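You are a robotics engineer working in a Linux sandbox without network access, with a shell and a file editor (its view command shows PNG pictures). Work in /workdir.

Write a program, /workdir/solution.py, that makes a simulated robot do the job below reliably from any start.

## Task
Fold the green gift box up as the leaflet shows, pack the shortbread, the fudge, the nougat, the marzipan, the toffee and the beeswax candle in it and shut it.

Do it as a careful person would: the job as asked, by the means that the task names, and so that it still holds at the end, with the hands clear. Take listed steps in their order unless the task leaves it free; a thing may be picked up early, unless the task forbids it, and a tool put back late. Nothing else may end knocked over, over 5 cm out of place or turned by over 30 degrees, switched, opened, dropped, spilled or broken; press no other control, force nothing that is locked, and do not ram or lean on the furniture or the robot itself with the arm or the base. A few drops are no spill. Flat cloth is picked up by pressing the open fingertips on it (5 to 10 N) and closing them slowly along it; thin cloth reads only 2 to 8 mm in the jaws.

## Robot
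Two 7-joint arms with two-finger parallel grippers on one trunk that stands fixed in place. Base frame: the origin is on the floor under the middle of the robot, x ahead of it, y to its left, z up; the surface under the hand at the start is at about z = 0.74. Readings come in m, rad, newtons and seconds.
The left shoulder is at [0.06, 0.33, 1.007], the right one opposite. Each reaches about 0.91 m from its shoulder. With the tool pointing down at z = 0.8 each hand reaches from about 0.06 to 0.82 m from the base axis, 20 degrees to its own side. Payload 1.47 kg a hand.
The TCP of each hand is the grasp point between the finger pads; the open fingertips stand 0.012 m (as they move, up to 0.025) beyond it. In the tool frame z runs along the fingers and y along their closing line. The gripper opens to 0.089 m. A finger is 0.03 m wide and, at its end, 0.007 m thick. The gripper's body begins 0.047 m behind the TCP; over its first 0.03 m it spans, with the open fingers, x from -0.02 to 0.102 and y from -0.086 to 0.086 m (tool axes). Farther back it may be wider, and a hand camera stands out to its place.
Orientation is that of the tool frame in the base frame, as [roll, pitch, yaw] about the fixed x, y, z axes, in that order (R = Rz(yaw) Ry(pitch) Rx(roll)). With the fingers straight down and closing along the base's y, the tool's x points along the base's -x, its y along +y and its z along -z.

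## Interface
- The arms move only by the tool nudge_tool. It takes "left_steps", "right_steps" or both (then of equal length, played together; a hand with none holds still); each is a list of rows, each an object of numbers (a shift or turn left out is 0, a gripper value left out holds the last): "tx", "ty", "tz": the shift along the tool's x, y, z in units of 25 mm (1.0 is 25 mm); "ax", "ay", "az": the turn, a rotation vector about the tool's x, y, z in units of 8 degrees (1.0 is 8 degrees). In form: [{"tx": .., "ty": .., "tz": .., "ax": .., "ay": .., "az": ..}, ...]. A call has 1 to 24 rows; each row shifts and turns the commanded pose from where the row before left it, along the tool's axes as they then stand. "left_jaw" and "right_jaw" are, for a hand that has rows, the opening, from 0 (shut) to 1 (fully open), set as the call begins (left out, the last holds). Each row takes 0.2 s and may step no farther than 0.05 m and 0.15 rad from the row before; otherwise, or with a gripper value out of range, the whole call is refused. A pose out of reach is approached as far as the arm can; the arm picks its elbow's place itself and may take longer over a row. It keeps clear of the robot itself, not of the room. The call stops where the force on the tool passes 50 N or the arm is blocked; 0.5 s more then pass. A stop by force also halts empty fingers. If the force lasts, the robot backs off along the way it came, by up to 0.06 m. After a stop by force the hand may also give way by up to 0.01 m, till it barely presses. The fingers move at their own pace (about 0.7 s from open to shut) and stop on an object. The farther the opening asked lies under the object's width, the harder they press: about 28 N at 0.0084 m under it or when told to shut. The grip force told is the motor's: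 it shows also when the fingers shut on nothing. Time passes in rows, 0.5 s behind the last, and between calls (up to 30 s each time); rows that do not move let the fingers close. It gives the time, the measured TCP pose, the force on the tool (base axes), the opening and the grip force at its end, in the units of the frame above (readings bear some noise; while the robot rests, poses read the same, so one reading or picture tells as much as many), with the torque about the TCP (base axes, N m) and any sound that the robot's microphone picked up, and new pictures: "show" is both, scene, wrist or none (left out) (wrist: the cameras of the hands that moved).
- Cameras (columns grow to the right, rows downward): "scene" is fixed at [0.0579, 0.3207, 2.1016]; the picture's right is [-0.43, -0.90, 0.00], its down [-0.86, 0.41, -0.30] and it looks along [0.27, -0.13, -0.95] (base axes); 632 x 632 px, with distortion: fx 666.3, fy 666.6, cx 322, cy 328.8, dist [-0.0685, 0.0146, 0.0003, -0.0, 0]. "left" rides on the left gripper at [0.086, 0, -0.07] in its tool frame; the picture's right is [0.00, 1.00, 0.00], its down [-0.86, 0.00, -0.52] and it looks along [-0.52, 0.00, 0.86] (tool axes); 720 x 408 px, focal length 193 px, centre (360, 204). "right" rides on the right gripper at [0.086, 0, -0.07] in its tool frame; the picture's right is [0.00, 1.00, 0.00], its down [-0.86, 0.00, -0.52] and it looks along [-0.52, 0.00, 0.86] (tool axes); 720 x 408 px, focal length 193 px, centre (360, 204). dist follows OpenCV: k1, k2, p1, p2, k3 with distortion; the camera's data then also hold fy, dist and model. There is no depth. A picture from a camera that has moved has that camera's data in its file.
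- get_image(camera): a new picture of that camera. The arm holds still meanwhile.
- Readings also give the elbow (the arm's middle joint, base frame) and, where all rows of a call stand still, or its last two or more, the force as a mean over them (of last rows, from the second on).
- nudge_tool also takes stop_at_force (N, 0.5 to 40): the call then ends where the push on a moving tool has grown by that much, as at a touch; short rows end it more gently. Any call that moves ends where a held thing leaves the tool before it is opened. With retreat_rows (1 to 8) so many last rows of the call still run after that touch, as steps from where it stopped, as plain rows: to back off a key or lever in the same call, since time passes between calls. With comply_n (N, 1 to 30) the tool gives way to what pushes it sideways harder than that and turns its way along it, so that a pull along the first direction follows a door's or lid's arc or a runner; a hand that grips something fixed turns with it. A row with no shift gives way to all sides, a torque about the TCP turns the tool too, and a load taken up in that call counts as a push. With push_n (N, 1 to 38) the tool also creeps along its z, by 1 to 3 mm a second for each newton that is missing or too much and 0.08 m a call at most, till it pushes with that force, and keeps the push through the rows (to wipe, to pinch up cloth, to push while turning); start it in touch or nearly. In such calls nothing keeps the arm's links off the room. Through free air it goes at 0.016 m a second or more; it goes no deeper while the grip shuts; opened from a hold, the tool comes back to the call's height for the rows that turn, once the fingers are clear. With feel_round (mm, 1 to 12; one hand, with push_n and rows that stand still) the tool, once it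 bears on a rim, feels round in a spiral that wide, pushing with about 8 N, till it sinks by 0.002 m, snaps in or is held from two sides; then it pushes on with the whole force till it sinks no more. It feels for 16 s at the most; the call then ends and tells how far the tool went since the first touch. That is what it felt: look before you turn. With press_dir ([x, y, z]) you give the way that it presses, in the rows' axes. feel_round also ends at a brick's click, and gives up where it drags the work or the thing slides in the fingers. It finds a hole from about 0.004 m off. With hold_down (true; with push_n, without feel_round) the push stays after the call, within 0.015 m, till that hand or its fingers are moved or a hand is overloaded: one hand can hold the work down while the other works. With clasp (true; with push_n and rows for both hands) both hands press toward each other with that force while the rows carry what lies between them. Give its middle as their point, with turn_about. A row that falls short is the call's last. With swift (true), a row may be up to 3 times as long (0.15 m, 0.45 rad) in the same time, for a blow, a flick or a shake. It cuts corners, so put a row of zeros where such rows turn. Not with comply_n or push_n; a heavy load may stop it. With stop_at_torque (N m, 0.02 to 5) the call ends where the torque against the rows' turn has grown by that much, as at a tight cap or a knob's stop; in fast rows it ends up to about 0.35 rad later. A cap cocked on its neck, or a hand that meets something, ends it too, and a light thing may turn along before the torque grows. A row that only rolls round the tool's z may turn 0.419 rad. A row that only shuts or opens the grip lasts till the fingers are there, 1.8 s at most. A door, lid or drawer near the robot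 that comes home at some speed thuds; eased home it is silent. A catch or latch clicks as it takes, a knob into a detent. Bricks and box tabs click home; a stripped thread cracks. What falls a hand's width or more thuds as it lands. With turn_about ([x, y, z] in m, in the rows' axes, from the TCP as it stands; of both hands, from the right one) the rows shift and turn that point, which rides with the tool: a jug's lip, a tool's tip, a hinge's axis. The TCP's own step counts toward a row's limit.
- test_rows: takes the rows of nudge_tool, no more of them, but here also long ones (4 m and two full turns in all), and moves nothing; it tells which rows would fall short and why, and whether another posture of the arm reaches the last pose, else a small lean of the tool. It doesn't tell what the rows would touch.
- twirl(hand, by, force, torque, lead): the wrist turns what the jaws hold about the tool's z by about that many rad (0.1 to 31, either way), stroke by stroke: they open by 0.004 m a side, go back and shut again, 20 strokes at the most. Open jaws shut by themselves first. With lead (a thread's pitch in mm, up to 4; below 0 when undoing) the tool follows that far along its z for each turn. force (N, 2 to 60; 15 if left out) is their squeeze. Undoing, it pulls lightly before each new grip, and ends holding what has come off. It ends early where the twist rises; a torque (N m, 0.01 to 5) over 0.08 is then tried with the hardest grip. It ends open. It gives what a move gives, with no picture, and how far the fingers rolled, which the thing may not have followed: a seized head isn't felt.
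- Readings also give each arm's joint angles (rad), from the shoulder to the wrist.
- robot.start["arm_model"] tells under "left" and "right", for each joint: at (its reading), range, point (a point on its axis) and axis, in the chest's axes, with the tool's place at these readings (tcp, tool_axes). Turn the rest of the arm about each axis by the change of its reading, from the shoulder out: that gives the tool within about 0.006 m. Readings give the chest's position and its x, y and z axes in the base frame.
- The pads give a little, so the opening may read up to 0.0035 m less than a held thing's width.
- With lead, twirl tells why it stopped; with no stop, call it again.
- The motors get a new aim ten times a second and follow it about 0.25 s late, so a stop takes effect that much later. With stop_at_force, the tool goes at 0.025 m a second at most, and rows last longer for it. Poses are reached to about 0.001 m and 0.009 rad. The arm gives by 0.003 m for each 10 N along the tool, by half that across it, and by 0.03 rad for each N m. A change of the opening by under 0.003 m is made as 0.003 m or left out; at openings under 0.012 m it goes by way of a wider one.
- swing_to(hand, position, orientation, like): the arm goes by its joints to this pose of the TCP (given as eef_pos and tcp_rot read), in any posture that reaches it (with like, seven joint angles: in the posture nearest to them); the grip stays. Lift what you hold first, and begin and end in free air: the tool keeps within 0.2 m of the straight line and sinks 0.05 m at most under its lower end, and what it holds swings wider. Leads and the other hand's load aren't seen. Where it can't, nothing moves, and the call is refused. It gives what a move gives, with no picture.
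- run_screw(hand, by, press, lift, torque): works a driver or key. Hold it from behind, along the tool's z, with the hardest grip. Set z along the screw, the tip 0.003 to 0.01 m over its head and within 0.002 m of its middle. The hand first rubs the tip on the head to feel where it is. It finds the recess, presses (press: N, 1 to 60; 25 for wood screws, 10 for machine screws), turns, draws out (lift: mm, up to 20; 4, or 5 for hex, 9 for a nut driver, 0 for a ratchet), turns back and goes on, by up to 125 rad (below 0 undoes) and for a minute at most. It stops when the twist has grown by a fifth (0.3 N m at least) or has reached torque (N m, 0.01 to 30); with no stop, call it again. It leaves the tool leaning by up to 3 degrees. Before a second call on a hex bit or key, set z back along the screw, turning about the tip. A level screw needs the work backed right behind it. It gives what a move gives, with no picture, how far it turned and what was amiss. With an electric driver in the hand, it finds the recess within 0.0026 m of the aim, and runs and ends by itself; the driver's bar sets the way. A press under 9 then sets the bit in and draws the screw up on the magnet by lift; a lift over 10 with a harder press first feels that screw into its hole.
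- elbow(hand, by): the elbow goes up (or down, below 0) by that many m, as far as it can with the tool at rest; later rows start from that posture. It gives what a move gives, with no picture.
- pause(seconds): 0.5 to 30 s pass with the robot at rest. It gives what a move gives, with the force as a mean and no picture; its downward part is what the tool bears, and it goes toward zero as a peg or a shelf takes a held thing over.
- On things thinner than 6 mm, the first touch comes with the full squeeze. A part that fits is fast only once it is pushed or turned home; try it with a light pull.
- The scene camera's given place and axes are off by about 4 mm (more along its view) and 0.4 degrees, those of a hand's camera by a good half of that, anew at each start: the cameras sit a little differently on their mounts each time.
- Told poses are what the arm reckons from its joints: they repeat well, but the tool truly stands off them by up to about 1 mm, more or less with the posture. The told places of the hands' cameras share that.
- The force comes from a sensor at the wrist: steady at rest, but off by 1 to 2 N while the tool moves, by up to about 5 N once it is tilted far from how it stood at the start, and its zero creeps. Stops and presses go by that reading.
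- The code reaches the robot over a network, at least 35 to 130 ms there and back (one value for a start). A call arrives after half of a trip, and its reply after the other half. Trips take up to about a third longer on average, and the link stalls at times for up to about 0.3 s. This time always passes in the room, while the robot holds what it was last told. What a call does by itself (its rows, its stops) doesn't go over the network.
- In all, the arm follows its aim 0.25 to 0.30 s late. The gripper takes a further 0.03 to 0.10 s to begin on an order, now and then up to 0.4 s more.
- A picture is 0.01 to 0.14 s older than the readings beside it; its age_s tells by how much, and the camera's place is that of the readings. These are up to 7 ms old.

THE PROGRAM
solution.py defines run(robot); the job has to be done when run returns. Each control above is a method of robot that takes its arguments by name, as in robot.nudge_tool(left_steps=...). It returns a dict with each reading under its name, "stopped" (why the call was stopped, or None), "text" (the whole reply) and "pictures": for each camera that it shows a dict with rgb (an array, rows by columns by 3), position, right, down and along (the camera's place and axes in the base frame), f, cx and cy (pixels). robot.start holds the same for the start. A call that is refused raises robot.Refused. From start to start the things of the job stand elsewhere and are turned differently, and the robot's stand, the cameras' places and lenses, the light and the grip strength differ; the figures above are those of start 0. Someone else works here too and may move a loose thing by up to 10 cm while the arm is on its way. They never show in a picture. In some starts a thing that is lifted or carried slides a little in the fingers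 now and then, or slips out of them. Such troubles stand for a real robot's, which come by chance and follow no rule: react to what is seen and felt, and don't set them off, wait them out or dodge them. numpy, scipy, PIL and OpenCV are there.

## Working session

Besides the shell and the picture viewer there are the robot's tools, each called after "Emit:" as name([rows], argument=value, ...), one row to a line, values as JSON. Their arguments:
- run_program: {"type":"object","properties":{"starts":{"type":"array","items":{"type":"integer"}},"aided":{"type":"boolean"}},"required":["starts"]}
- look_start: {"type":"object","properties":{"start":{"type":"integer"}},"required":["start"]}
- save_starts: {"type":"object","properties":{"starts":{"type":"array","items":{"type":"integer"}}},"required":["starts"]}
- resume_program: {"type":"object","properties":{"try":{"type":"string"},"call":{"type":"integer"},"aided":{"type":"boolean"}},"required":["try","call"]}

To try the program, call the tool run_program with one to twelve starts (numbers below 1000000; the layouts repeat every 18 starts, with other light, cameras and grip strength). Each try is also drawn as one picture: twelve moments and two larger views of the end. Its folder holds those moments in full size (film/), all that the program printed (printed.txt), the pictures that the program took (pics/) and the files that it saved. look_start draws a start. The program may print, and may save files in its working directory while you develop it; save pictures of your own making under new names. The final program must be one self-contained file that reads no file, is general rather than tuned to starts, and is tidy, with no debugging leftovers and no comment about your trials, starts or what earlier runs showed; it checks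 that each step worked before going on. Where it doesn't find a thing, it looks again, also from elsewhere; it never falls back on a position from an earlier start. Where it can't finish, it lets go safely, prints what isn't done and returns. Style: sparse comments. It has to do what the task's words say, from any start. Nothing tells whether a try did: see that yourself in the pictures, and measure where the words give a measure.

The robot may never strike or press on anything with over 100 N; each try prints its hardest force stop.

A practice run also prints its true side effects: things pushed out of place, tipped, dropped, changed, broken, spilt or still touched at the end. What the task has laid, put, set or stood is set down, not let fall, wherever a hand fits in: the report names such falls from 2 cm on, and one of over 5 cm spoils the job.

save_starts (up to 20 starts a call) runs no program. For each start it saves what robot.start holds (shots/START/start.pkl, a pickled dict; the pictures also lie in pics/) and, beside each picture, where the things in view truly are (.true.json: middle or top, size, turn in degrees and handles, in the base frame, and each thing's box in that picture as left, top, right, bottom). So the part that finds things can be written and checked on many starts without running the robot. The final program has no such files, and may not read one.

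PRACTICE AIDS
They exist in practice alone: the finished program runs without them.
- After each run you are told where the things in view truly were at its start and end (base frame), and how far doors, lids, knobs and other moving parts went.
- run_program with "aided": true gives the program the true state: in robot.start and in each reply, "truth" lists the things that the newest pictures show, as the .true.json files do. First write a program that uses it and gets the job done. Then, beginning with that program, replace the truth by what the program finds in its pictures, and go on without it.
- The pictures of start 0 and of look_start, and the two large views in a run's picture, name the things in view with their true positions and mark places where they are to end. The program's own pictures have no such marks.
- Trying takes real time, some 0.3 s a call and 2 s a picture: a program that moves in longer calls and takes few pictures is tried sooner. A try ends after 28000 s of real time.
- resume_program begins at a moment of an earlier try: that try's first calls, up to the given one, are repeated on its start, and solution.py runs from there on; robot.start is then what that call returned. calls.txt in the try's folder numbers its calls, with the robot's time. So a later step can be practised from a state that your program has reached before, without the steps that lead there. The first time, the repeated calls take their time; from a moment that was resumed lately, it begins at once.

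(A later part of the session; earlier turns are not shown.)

```bash
cd /workdir; cat src/a_kin.py src/c_rig.py
```

```text
from collections import namedtuple
from itertools import product

import cv2
import numpy as np
from scipy.spatial.transform import Rotation as Rot

L, R = 'left', 'right'
OTHER = {L: R, R: L}
D = np.radians
WMAX = 0.0888
GIVE = np.array([0.62, 0.84, 1.3, 1.25, 1.5, 2.3, 0.8]) * 1e-3


def V(*a):
    return np.array(a, float)


def unit(v):
    return v / np.linalg.norm(v)


def rotvec(v):
    return cv2.Rodrigues(np.asarray(v, float))[0]


def logrot(M):
    return Rot.from_matrix(M).as_rotvec()


def rot(axis, deg):
    return rotvec(unit(np.asarray(axis, float)) * D(deg))


def az(deg):
    return V(np.cos(D(deg)), np.sin(D(deg)), 0)


UP = V(0, 0, 1)


def ori(cam, lean=0, to=0):
    """Fingers down, the camera towards azimuth cam, the wrist leaning towards azimuth to."""
    return rot(az(to + 90), lean) @ rot(UP, cam - 180) @ np.diag([-1., 1, -1])


def split(M):
    """An orientation as the lean's rotation vector and the camera's azimuth."""
    axis = np.cross(UP, -M[:, 2])
    lean = axis / (np.linalg.norm(axis) + 1e-12) * np.arccos(np.clip(-M[2, 2], -1, 1))
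    x = rotvec(-lean) @ M[:, 0]
    return lean, np.degrees(np.arctan2(x[1], x[0]))


def tip_ext(w):
    return 0.055 * np.cos(np.arcsin((w / 2 - 0.009) / 0.055)) - 0.0299


TIP = V(0, 0, tip_ext(0))


def segment_gaps(a, b):
    """Gaps between two sets of capsules (start, end, radius)."""
    p, d1, q, d2 = a[0][:, None], (a[1] - a[0])[:, None], b[0][None], (b[1] - b[0])[None]
    r = p - q
    A, E, B = (d1 * d1).sum(-1) + 1e-12, (d2 * d2).sum(-1) + 1e-12, (d1 * d2).sum(-1)
    C, F = (d1 * r).sum(-1), (d2 * r).sum(-1)
    s = np.clip((B * F - C * E) / (A * E - B * B + 1e-15), 0, 1)
    t = np.clip((B * s + F) / E, 0, 1)
    s = np.clip((B * t - C) / A, 0, 1)
    return np.linalg.norm(r + s[..., None] * d1 - t[..., None] * d2, axis=-1) - a[2][:, None] - b[2][None]


class Arm:
    def __init__(self, start, hand):
        m = start['arm_model'][hand]
        C, o = np.array(start['chest axes']).T, np.array(start['chest position'])
        self.side = 1 if hand == R else -1
        self.q0, self.lim = np.array(m['at']), np.array(m['range'])
        self.pt = np.array(m['point']) @ C.T + o
        self.ax = np.array([unit(C @ a) for a in m['axis']])
        self.K = np.array([np.cross(np.eye(3), a) for a in self.ax])
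        self.KK = self.K @ self.K
        self.p0 = C @ np.array(m['tcp']) + o
        self.R0 = Rot.from_matrix(C @ np.array(m['tool_axes']).T).as_matrix()

    def fk(self, q):
        d = (q - self.q0)[:, None, None]
        turn = np.eye(3) + np.sin(d) * self.K + (1 - np.cos(d)) * self.KK
        M, t, P, A = np.eye(3), np.zeros(3), np.empty((7, 3)), np.empty((7, 3))
        for i in range(7):
            P[i], A[i] = M @ self.pt[i] + t, M @ self.ax[i]
            M = M @ turn[i]
            t = P[i] - M @ self.pt[i]
        return M @ self.p0 + t, M @ self.R0, P, A

    def ik(self, pose, q, swivel=None, rounds=30):
        q = np.array(q, float)
        for _ in range(rounds):
            p, M, P, A = self.fk(q)
            e = np.concatenate([pose[0] - p, 0.3 * cv2.Rodrigues(pose[1] @ M.T)[0][:, 0]])
            J = np.vstack([np.cross(A, p - P).T, 0.3 * A.T])
            if swivel is not None:
                J, e = np.vstack([J, 0.3 * np.eye(7)[2]]), np.append(e, 0.3 * (swivel - q[2]))
            if e @ e < 1e-8:
                return q
            d = J.T @ np.linalg.solve(J @ J.T + 1e-4 * np.eye(len(e)), e)
            q += d * min(1, 0.4 / np.abs(d).max())
        return None

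    def slack(self, q):
        """Least angle left to a joint limit or to the stretched elbow."""
        return min((q - self.lim[:, 0]).min(), (self.lim[:, 1] - q).min(), q[3] - 0.62)

    def solve(self, pose, q=None):
        """Joint angles for a pose: with the elbow up, or else as reached from q."""
        d = pose[0] - 0.2 * pose[1][:, 2] - self.pt[1]
        if q is None:
            bearing = np.arctan2(d[1], d[0])
            q = self.ik(pose, [self.side * bearing, 0.3, 0, 1.8, 0, 1.0, self.side * (bearing - D(split(pose[1])[1]))], 0)
        else:
            q = self.ik(pose, q + self.side * np.eye(7)[6] * D(split(self.fk(q)[1])[1] - split(pose[1])[1]))
        if q is not None:
            q[6] = (q[6] + np.pi) % (2 * np.pi) - np.pi
        return q

    def give(self, q, force, torque):
        p, M, P, A = self.fk(q)
        J, z = np.vstack([np.cross(A, p - P).T, A.T]), M[:, 2]
        d = J @ (GIVE * (J.T @ np.r_[force, torque]))
        return d[:3] + 0.00017 * force + 0.00011 * z * (z @ force), d[3:] + 0.029 * torque

    def capsules(self, q, w):
        p, M, P, A = self.fk(q)
        sh, el, wr, fl, z = P[1], P[3], P[5], P[6], M[:, 2]
        up, fore, s2, s4, s6 = (self.side * A[i] for i in (2, 4, 1, 3, 5))
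        C = [(sh - 0.25 * UP, sh, 0.06), (sh, sh + 0.075 * s2, 0.057),
             (sh + 0.07 * s2, sh + 0.07 * s2 + 0.13 * up, 0.055), (sh + 0.14 * up, el, 0.06),
             (el - 0.07 * s4, el + 0.01 * s4, 0.055), (el - 0.07 * s4, wr - 0.24 * fore - 0.05 * s4, 0.052),
             (wr - 0.3 * fore, wr - 0.15 * fore, 0.048), (wr - 0.15 * fore, wr - 0.08 * fore - 0.05 * s6, 0.04),
             (wr - 0.08 * fore - 0.05 * s6, wr - 0.055 * s6, 0.037), (wr - 0.055 * s6, wr + 0.005 * s6, 0.045),
             (wr, fl - 0.097 * z, 0.046), (fl - 0.105 * z, fl - 0.01 * z, 0.043)]
        e = tip_ext(w)
        T = [((0.035, 0, -0.125), (0.09, 0, -0.075), 0.011), ((0.09, 0, -0.072), (0.09, 0, -0.072), 0.021),
             ((-0.033, 0, -0.115), (-0.033, 0, -0.09), 0.024)]
        for s in (-1, 1):
            knuckle = (0, s * (0.042 + 0.37 * w), -0.047 - 0.1 * w)
            T += [((0, s * 0.018, -0.125), (0, s * 0.028, -0.077), 0.034), ((0, s * 0.035, -0.075), knuckle, 0.013),
                  (knuckle, (0, s * (w / 2 + 0.008), e - 0.045), 0.013)]
            T += [((x, s * (w / 2 + 0.005), e - 0.045), (x, s * (w / 2 + 0.003), e - 0.006), 0.006) for x in (-0.009, 0.009)]
        a, b, r = (np.array(x) for x in zip(*C))
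        ta, tb, tr = (np.array(x) for x in zip(*T))
        return np.vstack([a, p + ta @ M.T]), np.vstack([b, p + tb @ M.T]), np.r_[r, tr]


class Failed(Exception):
    pass


def lowest(M, w=0):
    """The fingertip corner (tool frame) that lies lowest with the tool turned by M."""
    return V(-0.015 * np.clip(M[2, 0] * 20, -1, 1), -(w / 2 + 0.007) * np.clip(M[2, 1] * 20, -1, 1), tip_ext(w))


def raised(pose, dz):
    return pose[0] + dz * UP, pose[1]


class Hands:
    """Moves both arms through poses (position, rotation matrix) and finds free ways for them."""

    def __init__(self, robot):
        self.robot, self.last = robot, robot.start
        self.arm = {h: Arm(robot.start, h) for h in (L, R)}
        self.cmd = {h: self.pose(h) for h in (L, R)}
        self.jaw = {h: self.width(h) for h in (L, R)}
        self.zero = {h: np.zeros(6) for h in (L, R)}
        self.fence = self.obstacles = self.carrying = None

    def pose(self, h):
        return np.array(self.last[h + '_eef_pos']), Rot.from_euler('xyz', self.last[h + '_tcp_rot']).as_matrix()

    def joints(self, h):
        return np.array(self.last[h + '_joint angles'])

    def width(self, h):
        return self.last[h + '_gripper_width']

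    def wrench(self, h):
        return np.r_[self.last[h + '_ft_force'], self.last[h + '_torque']] - self.zero[h]

    def tare(self, h):
        self.zero[h] = self.zero[h] + self.wrench(h)

    def call(self, control, **args):
        self.last = getattr(self.robot, control)(**args)
        trace(self, control, args)  # DEV
        return self.last

    def wait(self, seconds):
        self.call('pause', seconds=seconds)

    def sync(self, h):
        """Work the commanded pose out from the measured one and the load."""
        p, M = self.pose(h)
        w = self.wrench(h)
        d, r = self.arm[h].give(self.joints(h), w[:3], w[3:])
        self.cmd[h] = p - d, rotvec(-r) @ M

    def loaded(self, h, pose, force, point):
        """The command that holds the tool at pose while force acts on that point of it."""
        q = self.arm[h].ik(pose, self.joints(h))
        d, r = self.arm[h].give(self.joints(h) if q is None else q, force, np.cross(pose[1] @ point, force))
        return pose[0] - d, rotvec(-r) @ pose[1]

    def move(self, paths, step=0.04, jaw=None, **mode):
        """Lead the hands through lists of poses. Returns why the move was stopped, or None."""
        seq, jaw = {h: [self.cmd[h]] for h in paths}, jaw or {}
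        for i in range(max(map(len, paths.values()))):
            legs = {h: (seq[h][-1], P[min(i, len(P) - 1)]) for h, P in paths.items()}
            turns = {h: logrot(a[1].T @ b[1]) for h, (a, b) in legs.items()}
            n = int(np.ceil(max(max(np.linalg.norm(b[0] - a[0]) / step, np.linalg.norm(turns[h]) / 0.148, 1e-3)
                                for h, (a, b) in legs.items()) - 1e-6))
            for h, (a, b) in legs.items():
                seq[h] += [(a[0] + (b[0] - a[0]) * k / n, a[1] @ rotvec(turns[h] * k / n)) for k in range(1, n + 1)]
        for h, S in seq.items():
            Q, state, total = self.follow(h, S, self.joints(h))[0], self.state(), len(S) - 1
            if Q and self.gap(h, Q, jaw.get(h, self.jaw[h]), state) < min(0, self.gap(h, Q[:1], self.jaw[h], state) - 0.002):
                raise Failed('the arms would meet')
        for first in range(0, total, 24):
            end, args = min(total, first + 24), dict(mode)
            for h, S in seq.items():
                rows = [np.r_[a[1].T @ (b[0] - a[0]) / 0.025, logrot(a[1].T @ b[1]) / D(8)]
                        for a, b in zip(S[first:end], S[first + 1:end + 1])]
                args[h + '_steps'] = [dict(zip(('tx', 'ty', 'tz', 'ax', 'ay', 'az'), map(float, r))) for r in rows]
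                if h in jaw:
                    self.jaw[h] = jaw[h]
                    args[h + '_jaw'] = float(np.clip(jaw[h] / WMAX, 0, 1))
                self.cmd[h] = S[end]
            stopped = self.call('nudge_tool', **args)['stopped']
            stopped = stopped or ('out of reach' if 'out of reach' in self.last['text'] else None)
            if stopped or 'push_n' in mode:
                for h in (L, R) if stopped and 'limit' in stopped else seq:
                    self.sync(h)
            if stopped and 'left the tool' in stopped and not self.carrying:
                # Card that lay between the fingers counts as a held thing.
                here = np.argmin([sum(np.linalg.norm(S[k][0] - self.cmd[h][0]) for h, S in seq.items()) for k in range(first, end)])
                return self.move({h: S[first + here + 1:] for h, S in seq.items()}, step * 1.1 if step < 0.04 else step, jaw, **mode)
            if stopped:
                return stopped

    def grip(self, h, w):
        self.move({h: [self.cmd[h]] * 3}, jaw={h: w})

    def shifted(self, h, d):
        return self.cmd[h][0] + d, self.cmd[h][1]

    def swing(self, h, pose):
        try:
            self.call('swing_to', hand=h, position=pose[0].tolist(), like=self.arm[h].solve(pose).tolist(),
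                      orientation=Rot.from_matrix(pose[1]).as_euler('xyz').tolist())
        except self.robot.Refused:
            return False
        self.cmd[h] = self.pose(h) if self.last['stopped'] else pose
        return not self.last['stopped']

    def state(self):
        return {h: (self.joints(h), self.cmd[h], self.jaw[h]) for h in (L, R)}

    def follow(self, h, poses, q):
        """The joint angles along a list of poses, and how safely the arm gets through them (1: well)."""
        arm, Q = self.arm[h], []
        for pose in poses:
            q = arm.ik(pose, q)
            if q is None:
                return None, -9
            Q.append(q)
        return Q, min(min(arm.slack(q) / 0.12, (abs(q[5]) - 0.05) / 0.2) for q in Q)

    def body(self, h, Q, w):
        return tuple(np.concatenate(x) for x in zip(*(self.arm[h].capsules(q, w) for q in Q)))

    def gap(self, h, Q, w, state):
        q, _, wide = state[OTHER[h]]
        return segment_gaps(self.body(h, Q, w), self.body(OTHER[h], [q], wide)).min()

    def room(self, body):
        """How clear (1: well) the arm stays of the leaning stands behind the fence, and its thick parts of the work."""
        P, r = np.vstack(body[:2]), np.tile(body[2], 2)
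        high = P[:, 2] - TABLE
        before = (self.back(P[:, 1]) + 0.36 * high - P[:, 0]) * 0.94
        thick = (body[2] > 0.02) & (np.minimum(body[0], body[1])[:, 2] - body[2] < self.obstacles[0][:, 2].max() + 0.03)
        work = segment_gaps([x[thick] for x in body], self.obstacles).min(initial=1)
        return min((np.maximum(before, high - 0.27) - r).min() + 0.004, work) / 0.008

    def back(self, y):
        return np.interp(y, self.fence[:, 1], self.fence[:, 0])

    def glance(self, h, poses, w):
        """A quick rating of some poses by themselves, and the room that the arm takes up in them."""
        q = self.arm[h].solve(poses[0], self.joints(h))
        Q, score = (None, -9) if q is None else self.follow(h, poses, q)
        if score <= 0:
            return score, None
        body = self.body(h, Q, w)
        return min(score, self.room(body), 1), body

    def rate(self, h, poses, w, state, beat=0):
        """How safe a path is (1: well clear of everything), and the state after it."""
        Q, score = self.follow(h, poses, state[h][0])
        if score <= beat:
            return score, None
        score = min(score, 1, self.gap(h, Q, w, state) / 0.022, self.room(self.body(h, Q, w)))
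        return score, {**state, h: (Q[-1], poses[-1], w)}

    def legs(self, start, goal, floor):
        """The straight ways between two poses, turning either way round, with the fingertips above floor."""
        (la, ca), (lb, cb) = split(start[1]), split(goal[1])
        a, b = (np.maximum(p + M @ TIP, V(-9, -9, TABLE + floor)) for p, M in (start, goal))
        short = (cb - ca + 180) % 360 - 180
        for turn in (short, short - np.copysign(360, short)):
            n = int(np.ceil(max(np.linalg.norm(b - a) / 0.04, np.hypot(D(turn), np.linalg.norm(lb - la)) / 0.142, 1)))
            turns = [(t, rotvec(la + t * (lb - la)) @ ori(ca + t * turn)) for t in np.linspace(0, 1, n + 1)]
            yield [(a + t * (b - a) - M @ TIP, M) for t, M in turns]

    def park(self, h):
        return V(0.36, 0.53 if h == L else -0.25, 0.95), ori(70 if h == L else -40)

    def route(self, h, goal, w, floor, state):
        """The best free way to a pose: its score, its poses and the state after it."""
        start = state[h][1]
        mid = (start[0] + goal[0]) / 2
        away = V(-0.04, 0.08 if h == L else -0.08, 0.03)
        vias = [(mid + d, M) for d in (away, 2 * away, V(0.06, away[1], 0.06)) for M in (goal[1], start[1])]
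        best = 0, None, None
        for via in [None] + vias + [self.park(h)]:
            if via is None:
                ways = self.legs(start, goal, floor)
            else:
                ways = (a + b for a in self.legs(start, via, floor) for b in self.legs(via, goal, floor))
            for way in ways:
                score, after = self.rate(h, way + [goal], w, state, best[0])
                if score > best[0] + 0.05:
                    best = score, way + [goal], after
                if best[0] >= 0.7:
                    return best
        return best

    def plan(self, goals, floor, lifting=None, stay=None):
        """Free ways for a list of (hand, pose, jaw), in either order. Unless it is to stay, a hand may first make way."""
        other = OTHER[goals[0][0]]
        orders = [goals, goals[::-1]][:len(goals)] + [[(other, self.park(other), self.jaw[other])] + goals] * (other != stay)
        best, now = (0, None, None), self.state()
        if lifting:
            pose = raised(self.pose(lifting), 0.06)
            now[lifting] = self.arm[lifting].ik(pose, now[lifting][0]), pose, 0
        for order in orders:
            state, total, moves = now, 1, []
            for h, goal, w in order:
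                score, way, state = self.route(h, goal, w, floor, state)
                total = min(total, score)
                moves.append((h, way, w))
                if total <= best[0]:
                    break
            if total > best[0] + 0.05:
                best = total, moves, state
            if best[0] >= 0.7:
                break
        return best

    def travel(self, moves):
        """Go along planned ways. Returns False if a carried thing was lost."""
        for h, way, w in moves:
            stopped = self.move({h: way + way[-1:]}, step=0.045, jaw={h: w})
            if stopped and 'left the tool' in stopped:
                return False
            if stopped:
                raise Failed(f'the {h} hand was stopped on its way')
            (p, M), goal = self.pose(h), way[-1]
            if np.linalg.norm(p - goal[0]) > 0.002 or np.linalg.norm(logrot(M @ goal[1].T)) > 0.015:
                note('resync', np.round((p - goal[0]) * 1000, 1), np.round(logrot(M @ goal[1].T), 3))  # DEV
                self.cmd[h] = p, M
                self.move({h: [goal] * 2})
            self.tare(h)
        return True
```

```bash
cd /workdir; cat src/b_eyes.py
```

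```text
TABLE = 0.74
CARD = 0.003
HALF_U, HALF_V = 0.0965, 0.0768
# Size, range of hue, range of saturation, least brightness.
THINGS = {'shortbread': ((0.058, 0.036, 0.02), (-90, 270), (0, 0.24), 0.42),
          'fudge': ((0.056, 0.03, 0.02), (1, 20), (0.22, 1), 0.3),
          'nougat': ((0.058, 0.026, 0.02), (175, 230), (0.15, 0.8), 0.25),
          'marzipan': ((0.052, 0.028, 0.019), (-35, 2), (0.14, 0.56), 0.35),
          'toffee': ((0.043, 0.043, 0.019), (12, 26.5), (0.25, 0.9), 0.08),
          'beeswax candle': ((0.038, 0.038, 0.021), (39, 70), (0.4, 1), 0.45)}


def radial(out, deg):
    return az(out) * np.cos(D(deg)) + UP * np.sin(D(deg))


def beside(name, d, yaw):
    """How far points lie outside a thing's footprint; d is taken from its middle."""
    (length, width, _), q = THINGS[name][0], np.abs(d @ rot(UP, yaw))[..., :2]
    if length == width:
        return np.linalg.norm(q, axis=-1) - width / 2
    return (q - (length / 2, width / 2)).max(-1)


def blank():
    """The flat blank's panels in the box's frame: name -> (parent, outline); the first edge is the crease."""
    band = lambda u, v0, v1, u1=None: [(-u, v0), (u, v0), (u1 or u, v1), (-(u1 or u), v1)]
    panels = {'base': (None, band(HALF_U, HALF_V, -HALF_V)),
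              'front wall': ('base', band(HALF_U, -HALF_V, -0.1247)),
              'wall top': ('front wall', band(0.0935, -0.1247, -0.1316)),
              'inner wall': ('wall top', band(0.0935, -0.1316, -0.1785, 0.092)),
              'back wall': (None, band(HALF_U, HALF_V, 0.125)),
              'lid': ('back wall', band(0.0925, 0.125, 0.269)),
              'tuck': ('lid', band(0.088, 0.269, 0.31, 0.076))}
    for s, end in ((-1, 'near'), (1, 'far')):
        for name, parent, outline in (
                ('side', 'base', [(HALF_U, -0.0733), (HALF_U, 0.0733), (0.1455, 0.0733), (0.1455, -0.0733)]),
                ('front ear', end + ' side', [(0.0985, -0.0733), (0.1435, -0.0733), (0.1435, -0.1135), (0.1335, -0.1335), (0.0985, -0.1335)]),
                ('back ear', end + ' side', [(0.0985, 0.0733), (0.1435, 0.0733), (0.1435, 0.11), (0.1335, 0.13), (0.0985, 0.13)]),
                ('wing', 'lid', [(0.0925, 0.131), (0.0925, 0.262), (0.1325, 0.248), (0.1325, 0.176), (0.1205, 0.156), (0.1055, 0.139)])):
            panels[f'{end} {name}'] = parent, [(s * u, v) for u, v in outline]
    return panels


class Box:
    """The box as hinged panels. Its state is x, y, yaw and the angle of each crease (degrees)."""

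    def __init__(self):
        panels = blank()
        self.names = list(panels)
        self.parent = [self.names.index(p) if p else -1 for p, _ in panels.values()]
        self.bounds = np.tile(V(0, 0, -1), (len(panels), 6, 1))
        self.crease, rim, face = [], [], []
        for k, (_, outline) in enumerate(panels.values()):
            C = np.c_[outline, np.full(len(outline), CARD / 2)]
            for e, (a, b) in enumerate(zip(C, np.roll(C, -1, 0))):
                out = unit(np.cross(b - a, UP))
                out *= np.sign(out @ (a - C.mean(0)))
                self.bounds[k, e] = out[0], out[1], -out @ a
                if e == 0:
                    self.crease.append((a, np.cross(UP, out)))
                n = round(np.linalg.norm(b - a) / 0.007)
                rim += [(k, a + (b - a) * (i + 0.5) / n, out) for i in range(n)]
        self.panel, self.rim, self.out = (np.array(x) for x in zip(*rim))
        self.cut = ~self.inside((self.rim + 0.001 * self.out)[None]).any(0)
        self.state = np.zeros(3 + len(panels))

    def slot(self, name):
        return 3 + self.names.index(name)

    def __getitem__(self, name):
        return self.state[self.slot(name)]

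    def __setitem__(self, name, angle):
        self.state[self.slot(name)] = angle

    def spread(self, angle):
        """How far the state may be off: by angle for the creases that have been folded."""
        return np.r_[0.02, 0.02, 5, angle * (self.state[3:] != 0)]

    def inside(self, P):
        return (P[..., :2] @ self.bounds[..., :2].transpose(0, 2, 1) + self.bounds[:, None, :, 2] < 0).all(-1)

    def frames(self, state):
        F = {-1: (rot(UP, state[2]), V(state[0], state[1], TABLE))}
        for k, (point, axis) in enumerate(self.crease):
            (M, t), turn = F[self.parent[k]], rotvec(axis * D(state[3 + k]))
            F[k] = M @ turn, t + M @ (point - turn @ point)
        return tuple(np.array(x)[1:] for x in zip(*F.values()))

    def place(self, frames, panel, P):
        return np.einsum('nij,nj->ni', frames[0][panel], P) + frames[1][panel]

    def outline(self, state=None):
        return self.place(self.frames(self.state if state is None else state), self.panel, self.rim)

    def edges(self, state, view):
        """The rim points that should show as an edge from green to brown: panel, place, pixel, normal, depth."""
        M, t = frames = self.frames(state)
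        eye = np.einsum('kij,ki->kj', M, view.position - t)
        level = CARD * (eye[:, 2] > CARD / 2)
        local = np.c_[self.rim[:, :2], level[self.panel]]
        P = self.place(frames, self.panel, local)
        pixel, depth = view.project(P)
        shift = lambda d: view.project(self.place(frames, self.panel, local + d))[0] - pixel
        normal = shift(0.001 * np.cross(self.out, UP))[:, ::-1] * (1, -1)
        normal *= (np.sign((normal * shift(0.001 * self.out)).sum(1)) / (np.linalg.norm(normal, axis=1) + 1e-9))[:, None]
        wide = -(shift(-0.01 * self.out) * normal).sum(1)
        thick = (shift(2 * (self.rim - local)) * normal).sum(1)
        rays = view.rays(np.vstack([pixel - 2 * normal, pixel + 2.5 * normal])) @ M
        far = (level - eye[:, 2])[:, None] / (rays[..., 2] + 1e-12)
        hit = (far > 0) & self.inside(eye[:, None] + far[..., None] * rays)
        within, beyond = np.where(hit, far, 9).min(0).reshape(2, -1)
        shows = (beyond == 9) | (self.cut & (thick > 1.8) & (beyond > depth + 0.002))
        ok = view.sees(pixel, depth) & shows & (np.abs(within - depth) < 0.012) & (wide > 2)
        return self.panel[ok], local[ok], pixel[ok], normal[ok], depth[ok]


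class View:
    """A hand camera's picture. Its tint is above 0 on green card and below 0 on wood and cut edges."""

    def __init__(self, hand, picture, mount, gain):
        self.hand, self.picture, self.f = hand, picture, picture['f']
        self.middle = V(picture['cx'], picture['cy']) - 0.5
        self.rgb = cv2.GaussianBlur(np.float32(picture['rgb'] * gain), (0, 0), 0.6)
        red, green = self.rgb[..., 0], self.rgb[..., 1]
        self.tint = (green - red) / (green + red + 20)
        hue, self.saturation, self.value = cv2.split(cv2.cvtColor(self.rgb / 255, cv2.COLOR_RGB2HSV))
        self.hue = (hue + 90) % 360 - 90
        brown = (np.abs(hue - 30) < 12) & (np.abs(self.saturation - 0.54) < 0.2) & (self.value > 0.15)
        self.cast = np.median(np.append(hue[brown & (self.value > 0.35)], 30)) - 30
        self.wood = brown & (np.abs(hue - self.cast - 32.5) < 6)
        self.set_mount(mount)

    def likeness(self, name):
        """1 where a thing's colour shows, -1 on the table and the card, about 0 on all else."""
        _, (h0, h1), (s0, s1), dark = THINGS[name]
        hue = self.hue - self.cast * (self.hue > 15)
        own = (hue > h0) & (hue < h1) & (self.saturation >= s0) & (self.saturation <= s1) & (self.value > dark)
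        ground = self.wood | ((np.abs(hue - 125) < 40) & (self.tint > 0.06))
        return np.float32(np.where(own, 1, np.where(ground, -1, -0.6 * (self.saturation * self.value > 0.2))))

    def set_mount(self, mount):
        axes = Rot.from_matrix(np.array([self.picture[k] for k in ('right', 'down', 'along')]).T).as_matrix()
        self.position, self.axes = self.picture['position'] + axes @ mount[:3], axes @ rotvec(mount[3:])

    def project(self, P):
        d = (P - self.position) @ self.axes
        return self.middle + self.f * d[..., :2] / np.maximum(d[..., 2:], 0.005), d[..., 2]

    def rays(self, pixel):
        return np.c_[(pixel - self.middle) / self.f, np.ones(len(pixel))] @ self.axes.T

    def sees(self, pixel, depth):
        return (depth > 0.02) & (pixel > 3).all(-1) & (pixel < np.array(self.tint.shape[::-1]) - 4).all(-1)

    def sample(self, image, pixel):
        pixel = np.float32(np.clip(pixel, -9, 9999))
        return cv2.remap(image, pixel[..., 0], pixel[..., 1], cv2.INTER_LINEAR)

    def at(self, image, P):
        pixel, depth = self.project(P)
        return self.sample(image, np.where(depth[..., None] > 0.02, pixel, -9))

    def find_edges(self, pixel, normal, reach):
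        """How far along each normal the nearest edge from green to brown lies, and whether the place is in plain view."""
        if not len(pixel):
            return np.zeros(0), np.zeros(0, bool)
        s = np.arange(-reach - 3, reach + 4)
        T = self.sample(self.tint, pixel[:, None] + s[:, None] * normal[:, None])
        a, b = T[:, 2:-3] - 0.04, T[:, 3:-2] - 0.04
        edge = (a > 0) & (b <= 0) & (T[:, :-5] > 0.11) & (np.minimum(np.minimum(T[:, 3:-2], T[:, 4:-1]), T[:, 5:]) < -0.045)
        where = np.where(edge, s[2:-3] + a / np.maximum(a - b, 1e-6), 99)
        plain = T[:, [reach, reach + 6]]
        return where[np.arange(len(T)), np.abs(where).argmin(1)], ((plain > 0.1) | (plain < -0.06)).all(1)


class Eyes:
    def __init__(self, start):
        self.box, self.mount, self.gain = Box(), {}, {}
        for h in (L, R):
            # The gripper's white housing fills the bottom middle of its camera's picture.
            rgb = start['pictures'][h]['rgb']
            rows, columns = rgb.shape[:2]
            white = np.median(rgb[-rows // 11:, columns // 3:-columns // 3], (0, 1)) + 1
            self.mount[h], self.gain[h] = np.zeros(6), np.clip(white[1] / white * (1.01, 1, 0.98), 0.88, 1.12)

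    def views(self, reply):
        return [View(h, p, self.mount[h], self.gain[h]) for h, p in reply['pictures'].items() if h in self.mount]

    def agreement(self, state, views):
        """For each panel, how many edge points are seen where the state has them, and how many are missed."""
        count = np.zeros((2, len(self.box.names)))
        for view in views:
            panel, _, pixel, normal, depth = self.box.edges(state, view)
            off, plain = view.find_edges(pixel, normal, 8)
            near = np.exp(-(off / (1.3 + 0.0012 * view.f / depth)) ** 4)
            count += [np.bincount(panel, w, count.shape[1]) for w in (near, plain * (1 - near))]
        return count

    def score(self, state, views):
        return self.agreement(state, views).sum(1) @ (1, -1)

    def fits(self, state, views):
        seen, missed = self.agreement(state, views).sum(1)
        return seen > max(30, 2 * missed)

    def track(self, state, views, folded):
        for name in folded:
            trials = np.tile(state, (58, 1))
            trials[:, self.box.slot(name)] = np.linspace(0.1, 171, 58)
            state = max(trials, key=lambda s: self.score(s, views) - 0.03 * np.abs(s - state).sum())
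        return self.fit(state, views, self.box.spread(3))

    def fit(self, start, views, spread, calibrate=False, reaches=(0.012, 0.009, 0.006, 0.004, 0.003, 0.002, 0.002)):
        """The state near start that best fits the edges seen; with calibrate, the camera mounts are fitted too."""
        box, n = self.box, len(start)
        x = np.r_[start, self.mount[L], self.mount[R]]
        prior = np.r_[start, np.zeros(12)]
        sigma = np.r_[spread, np.tile([0.002] * 3 + [0.004] * 3, 2) * calibrate]
        free = np.flatnonzero(sigma)

        def mounted(x):
            for view in views * calibrate:
                view.set_mount(x[n:n + 6] if view.hand == L else x[n + 6:])
            return box.frames(x)

        def across(x):
            frames = mounted(x)
            return np.concatenate([(v.project(box.place(frames, e[0], e[1]))[0] * e[3]).sum(1) for v, e in zip(views, edges)])

        for reach in reaches:
            edges = [box.edges(x, view) for view in views]
            off = np.concatenate([v.find_edges(e[2], e[3], 20)[0] for v, e in zip(views, edges)])
            zoom = np.concatenate([v.f / e[4] for v, e in zip(views, edges)])
            weight = np.maximum(0, 1 - (off / (1.5 + reach * zoom)) ** 2) / (0.8 + 0.001 * zoom)
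            now = across(x)
            J = np.array([across(x + 0.01 * sigma[i] * np.eye(len(x))[i]) - now for i in free]).T * 100 * weight[:, None]
            pull = (prior - x)[free] / sigma[free]
            x[free] += sigma[free] * np.linalg.solve(J.T @ J + np.eye(len(free)), J.T @ (weight * off) + pull)
            mounted(x)
        self.mount = {L: x[n:n + 6], R: x[n + 6:]}
        return x[:n]

    def search(self, views, span, turn):
        """The box's likeliest place within span and turn of where it is thought to be."""
        box, state = self.box, self.box.state.copy()
        shape = box.place(box.frames(np.r_[0, 0, 0, state[3:]]), box.panel[::4], (box.rim - 0.005 * box.out)[::4])
        proof = [np.float32(v.tint > 0.1) - 2 * np.float32(v.tint < -0.05) for v in views]
        for step, swing in ((0.015, 5), (0.005, 1.5)):
            ticks = np.arange(-round(span / step), round(span / step) + 1) * step
            places = np.array([(state[0] + x, state[1] + y, 0) for x in ticks for y in ticks])
            yaws = state[2] + np.arange(-round(turn / swing), round(turn / swing) + 1) * swing
            scores = np.array([sum(v.at(p, places[:, None] + shape @ rot(UP, yaw).T) for v, p in zip(views, proof)).clip(-2, 1).sum(1) for yaw in yaws])
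            i, k = np.unravel_index(scores.argmax(), scores.shape)
            state[:3], span, turn = (*places[k, :2], yaws[i]), 0.02, 6
        return state

    def back_line(self, views, things):
        """Points on the line where the free table ends behind the box."""
        x0, y0 = self.box.state[:2]
        xs, ys = x0 + np.arange(0, 0.4, 0.004), y0 + np.arange(-0.56, 0.26, 0.004)
        P = np.stack(np.meshgrid(xs, ys, TABLE), -1)[:, :, 0]
        free = np.uint8(np.any([v.at(np.float32(v.wood), P) > 0.5 for v in views], 0))
        corners = np.int32((self.box.outline()[:, :2] - (xs[0], ys[0])) / 0.004)
        cv2.fillConvexPoly(free, cv2.convexHull(corners), 1)
        for thing in things.values():
            free[np.linalg.norm(P - thing.middle, axis=-1) < 0.042] = 1
        free[:, :10] = 1
        free = cv2.morphologyEx(cv2.morphologyEx(free, cv2.MORPH_CLOSE, np.ones((7, 3))), cv2.MORPH_OPEN, np.ones((17, 1)))
        labels = cv2.connectedComponents(free, connectivity=4)[1]
        ends = np.where(labels == labels[0, 0], xs, 0).max(1)
        return np.c_[ends, ys][::3]

    def find(self, name, views, near, span, foot=TABLE):
        """Where a thing stands within span of a place: how sure that is (up to 1), its middle and its yaw."""
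        length, width, height = THINGS[name][0]
        cell = 0.001 if span < 0.06 else 0.003
        ticks = np.arange(-round((span + 0.042) / cell), round((span + 0.042) / cell) + 1) * cell
        P = np.stack(np.meshgrid(near[0] + ticks, near[1] + ticks, foot), -1)[:, :, 0]
        # What has the thing's colour both at its foot and at its top is its footprint.
        proof = [np.minimum(v.at(e, P), v.at(e, P + height * UP)) for v in views for e in [v.likeness(name)]]
        seen = sum(v.sees(*v.project(P + height * UP)) for v in views)
        lettering = cv2.getStructuringElement(cv2.MORPH_ELLIPSE, (round(0.009 / cell),) * 2)
        proof = cv2.morphologyEx(np.float32(sum(proof) / np.maximum(seen, 1)), cv2.MORPH_CLOSE, lettering)
        n = round(0.042 / cell)
        grid, best = P[:2 * n + 1, :2 * n + 1] - P[n, n], (-1, None, None)
        for yaw in np.arange(0, 180, 2000 * cell) if length > width else [0]:
            out = beside(name, grid, yaw)
            inner = np.clip(0.5 - out / cell, 0, 1)
            ring = np.clip(0.5 - (out - 0.006) / cell, 0, 1) - inner
            _, score, _, (j, i) = cv2.minMaxLoc(cv2.matchTemplate(proof, np.float32(inner / inner.sum() - ring / ring.sum()) / 2, cv2.TM_CCORR))
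            if score > best[0]:
                best = score, P[i + n, j + n], yaw
        return best if span < 0.06 else self.find(name, views, best[1], 0.008, foot)
```

```bash
cd /workdir; cut -c1-260 runs/038_start13/log.txt | head -150
```

```text
thing shortbread Sighting(score=0.7846568822860718, middle=array([ 0.473, -0.087,  0.74 ]), yaw=np.float64(132.0))
thing fudge Sighting(score=0.8240572214126587, middle=array([ 0.442, -0.165,  0.74 ]), yaw=np.float64(166.0))
thing nougat Sighting(score=0.7591353058815002, middle=array([ 0.388, -0.018,  0.74 ]), yaw=np.float64(176.0))
thing marzipan Sighting(score=0.7018426060676575, middle=array([ 0.365, -0.126,  0.74 ]), yaw=np.float64(112.0))
thing toffee Sighting(score=0.7251433730125427, middle=array([ 0.514, -0.002,  0.74 ]), yaw=0)
thing beeswax candle Sighting(score=0.6892363429069519, middle=array([ 0.553, -0.137,  0.74 ]), yaw=0)
arrange left score 1.00 cost 0.00 0 moves 1 102.0
arrange right score 1.00 cost 0.04 0 moves 1 -138.0
arrange left score 1.00 cost 0.00 0 moves 1 22.0
arrange right score 1.00 cost 0.00 0 moves 1 -88.0
#12 see survey t=25.1 agree=[668.  31.] d=[0. 0. 0.] err [ 0.8 -0.4  0.1] 
STEP folding the near side ('near side',)
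arrange right score 1.00 cost 0.00 0.19 moves 2 hold (0.045, 0.02, 0.003) 90.0 [-33.   0.   0.]
#16 see () t=32.3 agree=[208.  34.] d=[ 0.3  0.5 -0.2] err [ 1.1  0.1 -0.2] 
#18 hold t=35.4 l p=[44.9 19.9  2.3] F=[ 0.4 -0.4 30.3]  
#20 in t=38.0 r p=[-144.3   -4.1    0.7] F=[-3.7 -0.1  4.6]  
#21 in t=39.7 r p=[-143.    -3.8    0.3] F=[-14.3  -3.2   6.9]  
#22 a42 t=41.3 r p=[-132.    -4.4   26.3] F=[-14.5  -0.5   3.4]  
#23 a72 t=42.5 r p=[-109.3   -4.2   45.1] F=[-10.7  -1.3  14.2]  
#26 over t=48.4 r p=[-80.3  -5.   25.4] F=[-4.  -0.9  1.4]  
#28 squash t=51.2 r p=[-53.9  -2.6  18.7] F=[-12.1   0.1   9.1]  nbe=-71 nfe=-71 ns=159
#32 see ('near side',) t=56.9 agree=[151.  22.] d=[3.9 3.4 0.5] err [1.  0.6 0.3] ns=89 nfe=-39(+39) nbe=-39(+39)
berth [ 0.431  0.222 33.329] [  0.   0. -24.]
arrange left score 1.00 cost 0.10 0 moves 2 -90.0
#38 see () t=70.0 agree=[229.  53.] d=[-0.8  1.7  0. ] err [1.3 2.3 0.4] ns=89 nfe=-39 nbe=-39
#40 pinch t=73.1 l p=[-96.9  -0.1  28.2] F=[ 0.3  0.1 -0. ]  
#45 see () t=76.9 agree=[306.  24.] d=[1.6 0.5 0.2] err [0.9 1.8 0.5] ns=89 nfe=-39 nbe=-39
STEP folding the far side ('far side',)
arrange left score 0.80 cost 0.00 0.19 moves 2 hold (0, -0.05, 0.003) -90.0 [33. -0.  0.]
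#50 see () t=90.5 agree=[258.  24.] d=[-1.6 -2.6  0. ] err [-0.7 -0.8  0.6] ns=89 nfe=-39 nbe=-39(-5)?
#52 hold t=94.2 r p=[  0.7 -50.5   2.6] F=[ 0.2 -0.  33. ]  
#54 in t=96.8 l p=[144.1   4.3   0.8] F=[ 5.1 -0.2 -0.4]  
#55 in t=98.0 l p=[141.5   4.9   5.3] F=[12.4 -0.2 -0.3]  
#56 a42 t=99.6 l p=[128.3   5.8  31.5] F=[12.   0.9  5.5]  
#57 a72 t=100.8 l p=[108.4   5.8  45.2] F=[ 8.6  1.3 13.1]  
#60 over t=106.8 l p=[80.4  4.5 25.3] F=[1.8 0.8 2.8]  
#62 squash t=109.6 l p=[60.2  4.1 23.9] F=[11.5  0.8 13.5]  fbe=-34 ffe=-34 fs=149 nfe=-39 ns=89
#66 see ('far side',) t=115.3 agree=[118.  32.] d=[-2.5 -0.2  0.3] err [-0.2 -1.  -0.1] ns=89 nfe=-39 nbe=-39? fs=88(+70) ffe=-35(+35) fbe=-35(+35)
STEP folding an ear (1,)
arrange left score 1.00 cost 0.05 0.00 moves 1 hold (0, -0.05, 0.003) -90.0 [33. -0.  0.]
#69 see () t=118.2 agree=[142.  46.] d=[-0.7 -2.5  0.2] err [-0.9 -3.5  0.1] ns=89 nfe=-39 nbe=-39? fs=88 ffe=-35 fbe=-35
   VISION OVERRULED
#69 hold t=118.2 r p=[  1.  -51.9   2.4] F=[-2.7 -1.5 34.6]  fbe=-35 ffe=-35 fs=88 nfe=-39 ns=89
ear 1 1 90.0 [ 0. 10. -0.]
#71 ear t=123.3 l p=[69.2 39.  20. ] F=[-0.8 -0.2 -0.2]  
#74 see ('far side', 'far back ear') t=125.7 agree=[152.  44.] d=[-0.5 -2.1  0.2] err [-0.5 -2.1  0.2] ns=89 nfe=-39 nbe=-39? fs=82 ffe=-35? fbe=83(-6)
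STEP folding an ear (-1,)
arrange right score 1.00 cost 0.05 0.15 moves 2 hold (0.04, 0.15, 0.003) 90.0 [-25.   0.   0.]
#79 see () t=133.0 agree=[240.  18.] d=[ 0.6  1.8 -0. ] err [ 0.  -0.4  0.2] ns=89 nfe=-39? nbe=-39 fs=82 ffe=-35? fbe=83
#81 hold t=136.1 l p=[ 40.7 150.2   2. ] F=[ 0.   0.2 31.2]  
ear -1 1 -90.0 [ -0. -10.   0.]
#83 ear t=141.0 r p=[-69.3  39.   19.9] F=[0.9 0.4 0.1]  
#86 see ('near side', 'near back ear') t=143.6 agree=[155.  14.] d=[ 0.4 -1.5  0.1] err [ 0.4 -1.8  0.2] ns=82 nfe=-39? nbe=84(-3) fs=82? ffe=-35? fbe=83
STEP folding an ear (-1,)
arrange right score 1.00 cost 0.05 0.15 moves 2 hold (0, 0.05, 0.003) 90.0 [-25.   0.   0.]
#91 see () t=163.1 agree=[241.  30.] d=[-0.6  2.5  0.1] err [-0.2  0.6  0.4] ns=82 nfe=-38 nbe=84 fs=82 ffe=-35? fbe=83
#93 hold t=166.1 l p=[ 0.6 50.2  2.2] F=[-0.7 -0.3 33.9]  
ear -1 -1 -90.0 [ -0. -10.   0.]
#95 ear t=170.9 r p=[-69.3 -40.5  19.9] F=[ 0.7 -1.  -0.1]  
#98 see ('near side', 'near front ear') t=173.3 agree=[173.  20.] d=[ 0.3 -0.3  0.1] err [0.1 0.4 0.4] ns=78 nfe=82(-4) nbe=84 fs=82 ffe=-35? fbe=83
STEP folding an ear (1,)
arrange right score 1.00 cost 0.22 0.00 moves 1 hold (0, 0.05, 0.003) 90.0 [-25.   0.   0.]
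#102 see () t=182.6 agree=[145.  26.] d=[-0.6 -0.1 -0.2] err [-0.5  0.3  0.3] ns=78 nfe=82 nbe=84 fs=82 ffe=-35 fbe=83
#102 hold t=182.6 l p=[ 1.  50.4  2.2] F=[-0.3 -0.5 33.2]  fbe=83 ffe=-35 fs=82 nbe=84 nfe=82 ns=78
ear 1 -1 140.0 [19.  7. -0.]
#104 ear t=187.6 r p=[ 69.8 -39.9  24.9] F=[-0.7  0.3  0.8]  
#107 see ('far side', 'far front ear') t=190.0 agree=[142.  19.] d=[-0.3  0.2 -0.1] err [-0.8  0.5  0.1] ns=78 nfe=82? nbe=84 fs=77 ffe=79 fbe=83
STEP creasing the inner wall ('inner wall',)
arrange right score 1.00 cost 0.00 0.00 moves 1 hold (0, 0.05, 0.003) 90.0 [-25.   0.   0.]
#110 see () t=195.6 agree=[151.  18.] d=[0.8 0.2 0.4] err [-0.   0.7  0.5] ns=78 nfe=82? nbe=84 fs=77 ffe=79? fbe=83
#110 hold t=195.6 l p=[ 0.7 50.2  2.2] F=[-0.6 -0.3 33.6]  fbe=83 fs=77 nbe=84 ns=78
#112 in t=198.4 r p=[   1.3 -177.3    0.7] F=[ 0.4 -1.8  2.1]  
#113 in t=199.7 r p=[   1.3 -175.7    0.2] F=[ -2.  -13.1   5. ]  
#114 a42 t=201.3 r p=[   1.9 -165.2   28.9] F=[  1.5 -13.2   4.4]  
#115 a72 t=202.5 r p=[   1.9 -141.2   46.5] F=[ 2.3 -7.  11.3]  
#118 over t=208.8 r p=[   2.8 -110.8   23. ] F=[ 0.6 -3.5  1.7]  
#122 see ('inner wall',) t=212.3 agree=[179.  20.] d=[0.4 0.8 0. ] err [0.4 0.5 0.6] fw=1(-5) wt=6 iw=66(+98) ns=78 nfe=82? nbe=84 fs=77 ffe=79? fbe=83
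STEP raising the front wall ()
arrange right score 1.00 cost 0.00 0.00 moves 1 hold (0, 0.05, 0.003) 90.0 [-25.   0.   0.]
#126 see () t=219.3 agree=[189.  13.] d=[-2.   0.2 -0.3] err [-1.5  0.7  0.3] fw=1 wt=6 iw=66 ns=78 nfe=82? nbe=84 fs=77 ffe=79? fbe=83
#126 hold t=219.3 l p=[ 1.6 50.1  2.3] F=[-0.6  1.2 34.1]  fbe=83 fs=77 fw=1 iw=66 nbe=84 ns=78 wt=6
#128 pinch 0.0027 t=222.4 r p=[   1.1 -136.9   24. ] F=[-1.  -2.3 -0.2]  
#129 raised t=225.8 r p=[  1.  -77.5  77.7] F=[-1.4 -3.6  0.6]  
#133 see ('front wall', 'inner wall') t=230.8 agree=[163.  31.] d=[0.1 0.3 0.1] err [-1.4  1.   0.4] fw=47 wt=6 iw=30 ns=78 nfe=82? nbe=84 fs=77 ffe=79? fbe=83
STEP locking the front wall ()
#136 roll t=236.9 r p=[  1.4 -42.3  60.4] F=[-1.  -0.1  5.4]  fbe=83 ffe=90 fw=85 iw=80 nbe=84 nfe=88 wt=11
#138 roll t=239.1 r p=[  1.6 -46.1  36. ] F=[1.2 3.4 2.8]  fbe=83 ffe=89 fw=89 iw=114 nbe=84 nfe=89 wt=15
#139 w 0.03 0.0307 1.1 t=240.4 r p=[  1.6 -65.7  30.7] F=[0.  1.3 4.6]  
#140 w 0.021 0.024 10.7 t=242.1 r p=[  1.7 -66.7  29.4] F=[-1.9  0.5  8.8]  
#141 w 0.013 0.0187 16.2 t=244.1 r p=[  1.7 -69.4  28.5] F=[-2.8 -0.8 11.5]  
#143 w 0 0.0152 24.8 t=245.3 r p=[  2.  -71.   27.2] F=[-2.7 -1.3 11.1]  fbe=83 ffe=90 fw=90 iw=125 nbe=84 nfe=90 wt=38
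#144 w 0.02 0.0205 2.0 t=246.6 r p=[  1.  -68.7  23.5] F=[-0.6  1.6  1. ]  
#145 w 0.02 0.0208 3.2 t=248.8 r p=[-45.1 -68.4  15.9] F=[4.1 2.1 2.6]  
#147 w 0 0.01 23.6 t=250.0 r p=[-45.5 -73.6  13.6] F=[2.  0.3 2.3]  fbe=83 fw=91 iw=124 nbe=84 nfe=90 ns=88 wt=54
#148 w 0.0125 0.014 3.4 t=251.3 r p=[-48.3 -72.1  12.2] F=[2.1 2.6 0.1]  
arrange left score 1.00 cost 0.00 0 moves 1 10.0
#152 press 0.003 t=258.6 l p=[ 81.3 -71.5  53.6] F=[-5.6  1.5 13.9]  
#153 press 0.008 t=259.6 l p=[ 82.2 -70.1  52.3] F=[-6.3  2.1 20.4]  
#154 press 0.012 t=260.6 l p=[ 82.7 -69.7  50.6] F=[-7.7  1.9 26.3]  
#155 press 0.015 t=261.6 l p=[ 83.1 -69.6  50.5] F=[-9.2  0.8 31.1]  
#156 w 0.016 0.0155 0.1 t=262.8 r p=[-49.3 -71.   12. ] F=[ 0.4 -0.1  0. ]  
#158 w 0 0.0095 27.4 t=264.0 r p=[-49.1 -72.9  11.3] F=[-2.2 -0.7  0.2]  ffe=90 fs=88 fw=90 iw=109 nbe=84 nfe=90 ns=88 wt=72
#158 L t=264.0 l p=[ 84.1 -69.3  50.7] F=[-7.2  1.1 29.7]  ffe=90 fs=88 fw=90 iw=109 nbe=84 nfe=90 ns=88 wt=72
   | heard: click, click
#159 w 0.016 0.0165 0.0 t=265.3 r p=[-48.9 -71.3  12.5] F=[ 0.5  0.1 -0.3]  
#161 w 0 0.0095 27.5 t=266.5 r p=[-49.1 -73.4  12.2] F=[-0.8 -2.4  3.2]  ffe=90 fs=89 fw=90 iw=96 nbe=84 nfe=90 ns=89 wt=84
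#161 L t=266.5 l p=[ 84.2 -68.6  49.1] F=[-5.5  0.5 25.8]  ffe=90 fs=89 fw=90 iw=96 nbe=84 nfe=90 ns=89 wt=84
#162 w 0.016 0.0165 0.0 t=267.8 r p=[-49.3 -71.6  12.1] F=[ 0.2 -0.1  0. ]  
#164 w 0 0.0095 27.9 t=269.0 r p=[-48.9 -73.2  12.3] F=[-0.6 -1.6  2.6]  ffe=90 fs=89 fw=90 iw=96 nbe=84 nfe=90 ns=89 wt=85
#164 L t=269.0 l p=[ 84.6 -68.5  48.8] F=[-5.1  0.6 26. ]  ffe=90 fs=89 fw=90 iw=96 nbe=84 nfe=90 ns=89 wt=85
#165 w 0.016 0.0165 0.0 t=270.5 r p=[-49.3 -72.8  12.4] F=[ 0.4 -0.2 -0.1]  
#170 see ('front wall', 'inner wall') t=274.8 agree=[341.  36.] d=[-0.7 -0.8 -0.7] err [-1.1  0.2 -0.3] fw=89 wt=84(+5) iw=95(-77) ns=89 nfe=90 nbe=84 fs=89 ffe=90 fbe=83?
berth [0.426 0.223 9.661] [ 0.03  -0.105  0.   ]
arrange right score 1.00 cost 0.00 0 moves 2 0.0
#175 see () t=286.5 agree=[214.  21.] d=[ 2.  -0.2  0.1] err [ 0.9 -0.1 -0.3] fw=89 wt=84(-4) iw=95 ns=89 nfe=90 nbe=84? fs=89 ffe=90 fbe=83(-4)
#177 pinch t=289.5 r p=[  2.1 -73.4  28.6] F=[-0.4 -0.2  0. ]  
#182 see () t=295.2 agree=[205.  28.] d=[-0.3 -0.3  0.2] err [ 0.6 -0.4 -0.1] fw=90 wt=82 iw=97 ns=89 nfe=90 nbe=84? fs=89 ffe=90 fbe=83(-4)
STEP creasing the back wall ()
arrange right score 0.62 cost 0.00 0.16 moves 2 hold (0, 0.112, 0.003) 120.0 [-33.   0.   0.]
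#186 see () t=302.5 agree=[252.  24.] d=[-0.8 -0.5  0.1] err [-0.2 -0.9  0. ] fw=90(-4) wt=82 iw=97 ns=89? nfe=90(-4) nbe=84(-3) fs=89? ffe=90 fbe=83(-4)
#188 hold t=305.5 l p=[  0.2 112.3   0.6] F=[ 2.  -1.5 25.8]  
#189 hold t=306.4 l p=[  0.1 112.4   0.5] F=[ 2.  -1.  32.8]  
#192 tip 15 t=310.4 r p=[  2.1 -62.9  73.3] F=[-0.7 -4.4  0.4]  
#193 tip 40 t=312.0 r p=[  2.  -18.  128.1] F=[-0.2 -1.9  0.3]  
#194 tip 65 t=313.6 r p=[  1.8  44.6 157.1] F=[ 0.1 -1.4  1.9]  
#196 tip 93 t=315.2 r p=[  3.5 118.5 166.8] F=[-1.3 -6.7 11.2]  bw=90 fbe=90 ffe=90 fw=90 iw=97 nbe=90 nfe=90 wt=82
#200 see ('base',) t=321.2 agree=[192.  26.] d=[ 0.6 -3.1 -0.1] err [ 0.4 -3.1 -0.1] base=39 fw=89(-3) wt=82(-7) iw=97(+5) ns=89? nfe=90? nbe=85 fs=89(-5)? ffe=90 fbe=85(-6)
   VISION OVERRULED
STEP folding the far wing ('far wing',)
arrange left score 1.00 cost 0.00 0.21 moves 2 hold (-0.03, 0.17, 0.003) -90.0 [33. -0.  0.]
resync [ 2.3  0.  -0.4] [ 0.003 -0.004 -0.004]
#206 see () t=330.8 agree=[197.  31.] d=[ 0.3 -0.8 -0. ] err [ 0.3 -0.8 -0. ] base=39 fw=89? wt=82? iw=97? ns=89 nfe=90? nbe=85 fs=89? ffe=90? fbe=85
#208 hold t=334.8 r p=[-29.7 170.3   2.7] F=[ 0.9 -0.6 31.8]  
#210 in t=337.4 l p=[131.2 205.    0.2] F=[ 3.4 -0.2 -0.8]  
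#211 in t=338.6 l p=[129.9 204.9   4.9] F=[12.5 -0.3 -1. ]  
#212 a42 t=340.2 l p=[119.6 205.   26.2] F=[12.8  0.1  5.1]  
#213 a72 t=341.4 l p=[104.1 205.   37.5] F=[ 9.   0.3 11.9]  
#216 over t=347.5 l p=[ 82.2 204.9  21.4] F=[1.7 0.1 3.9]  
#218 squash t=350.3 l p=[ 54.  204.8  11.1] F=[1.3 0.9 2.2]  bw=38 fbe=85 fwg=168 nbe=85 ns=89
#222 see ('far wing',) t=355.8 agree=[123.  18.] d=[-1.2 -0.3 -0. ] err [-0.9 -1.1 -0.1] base=39 fw=89? wt=82? iw=97? ns=89 nfe=90? nbe=85 fs=89? ffe=90? fbe=85 fwg=95
STEP folding the near wing ('near wing',)
arrange right score 0.99 cost 0.00 0.21 moves 2 hold (0.04, 0.24, 0.003) 90.0 [-27.  19.   0.]
#227 see () t=367.0 agree=[239.  26.] d=[ 0.7  1.1 -0.1] err [-0.1  0.1 -0.1] base=39 fw=89(-3)? wt=82? iw=97? ns=89 nfe=90? nbe=85 fs=89? ffe=90? fbe=85 fwg=95
#229 hold t=370.1 l p=[ 41.1 240.5   0.3] F=[ 1.6 -0.2 27.5]  
#230 hold t=370.9 l p=[ 41.1 240.5   0.1] F=[ 1.2 -0.3 33.8]  
#232 in t=373.5 r p=[-131.3  204.9    0.7] F=[-2.1 -1.   1.3]  
#233 in t=374.7 r p=[-130.1  204.7    0.6] F=[-13.   -5.9   3.1]  
#234 a42 t=376.8 r p=[-123.1  204.8   21.3] F=[-15.   -3.4   4.7]  
#235 a72 t=378.1 r p=[-102.1  204.9   38.8] F=[-8.7 -3.2 13.6]  
#238 over t=384.6 r p=[-81.8 206.7  19.5] F=[-3.8 -1.8  1.3]  
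```

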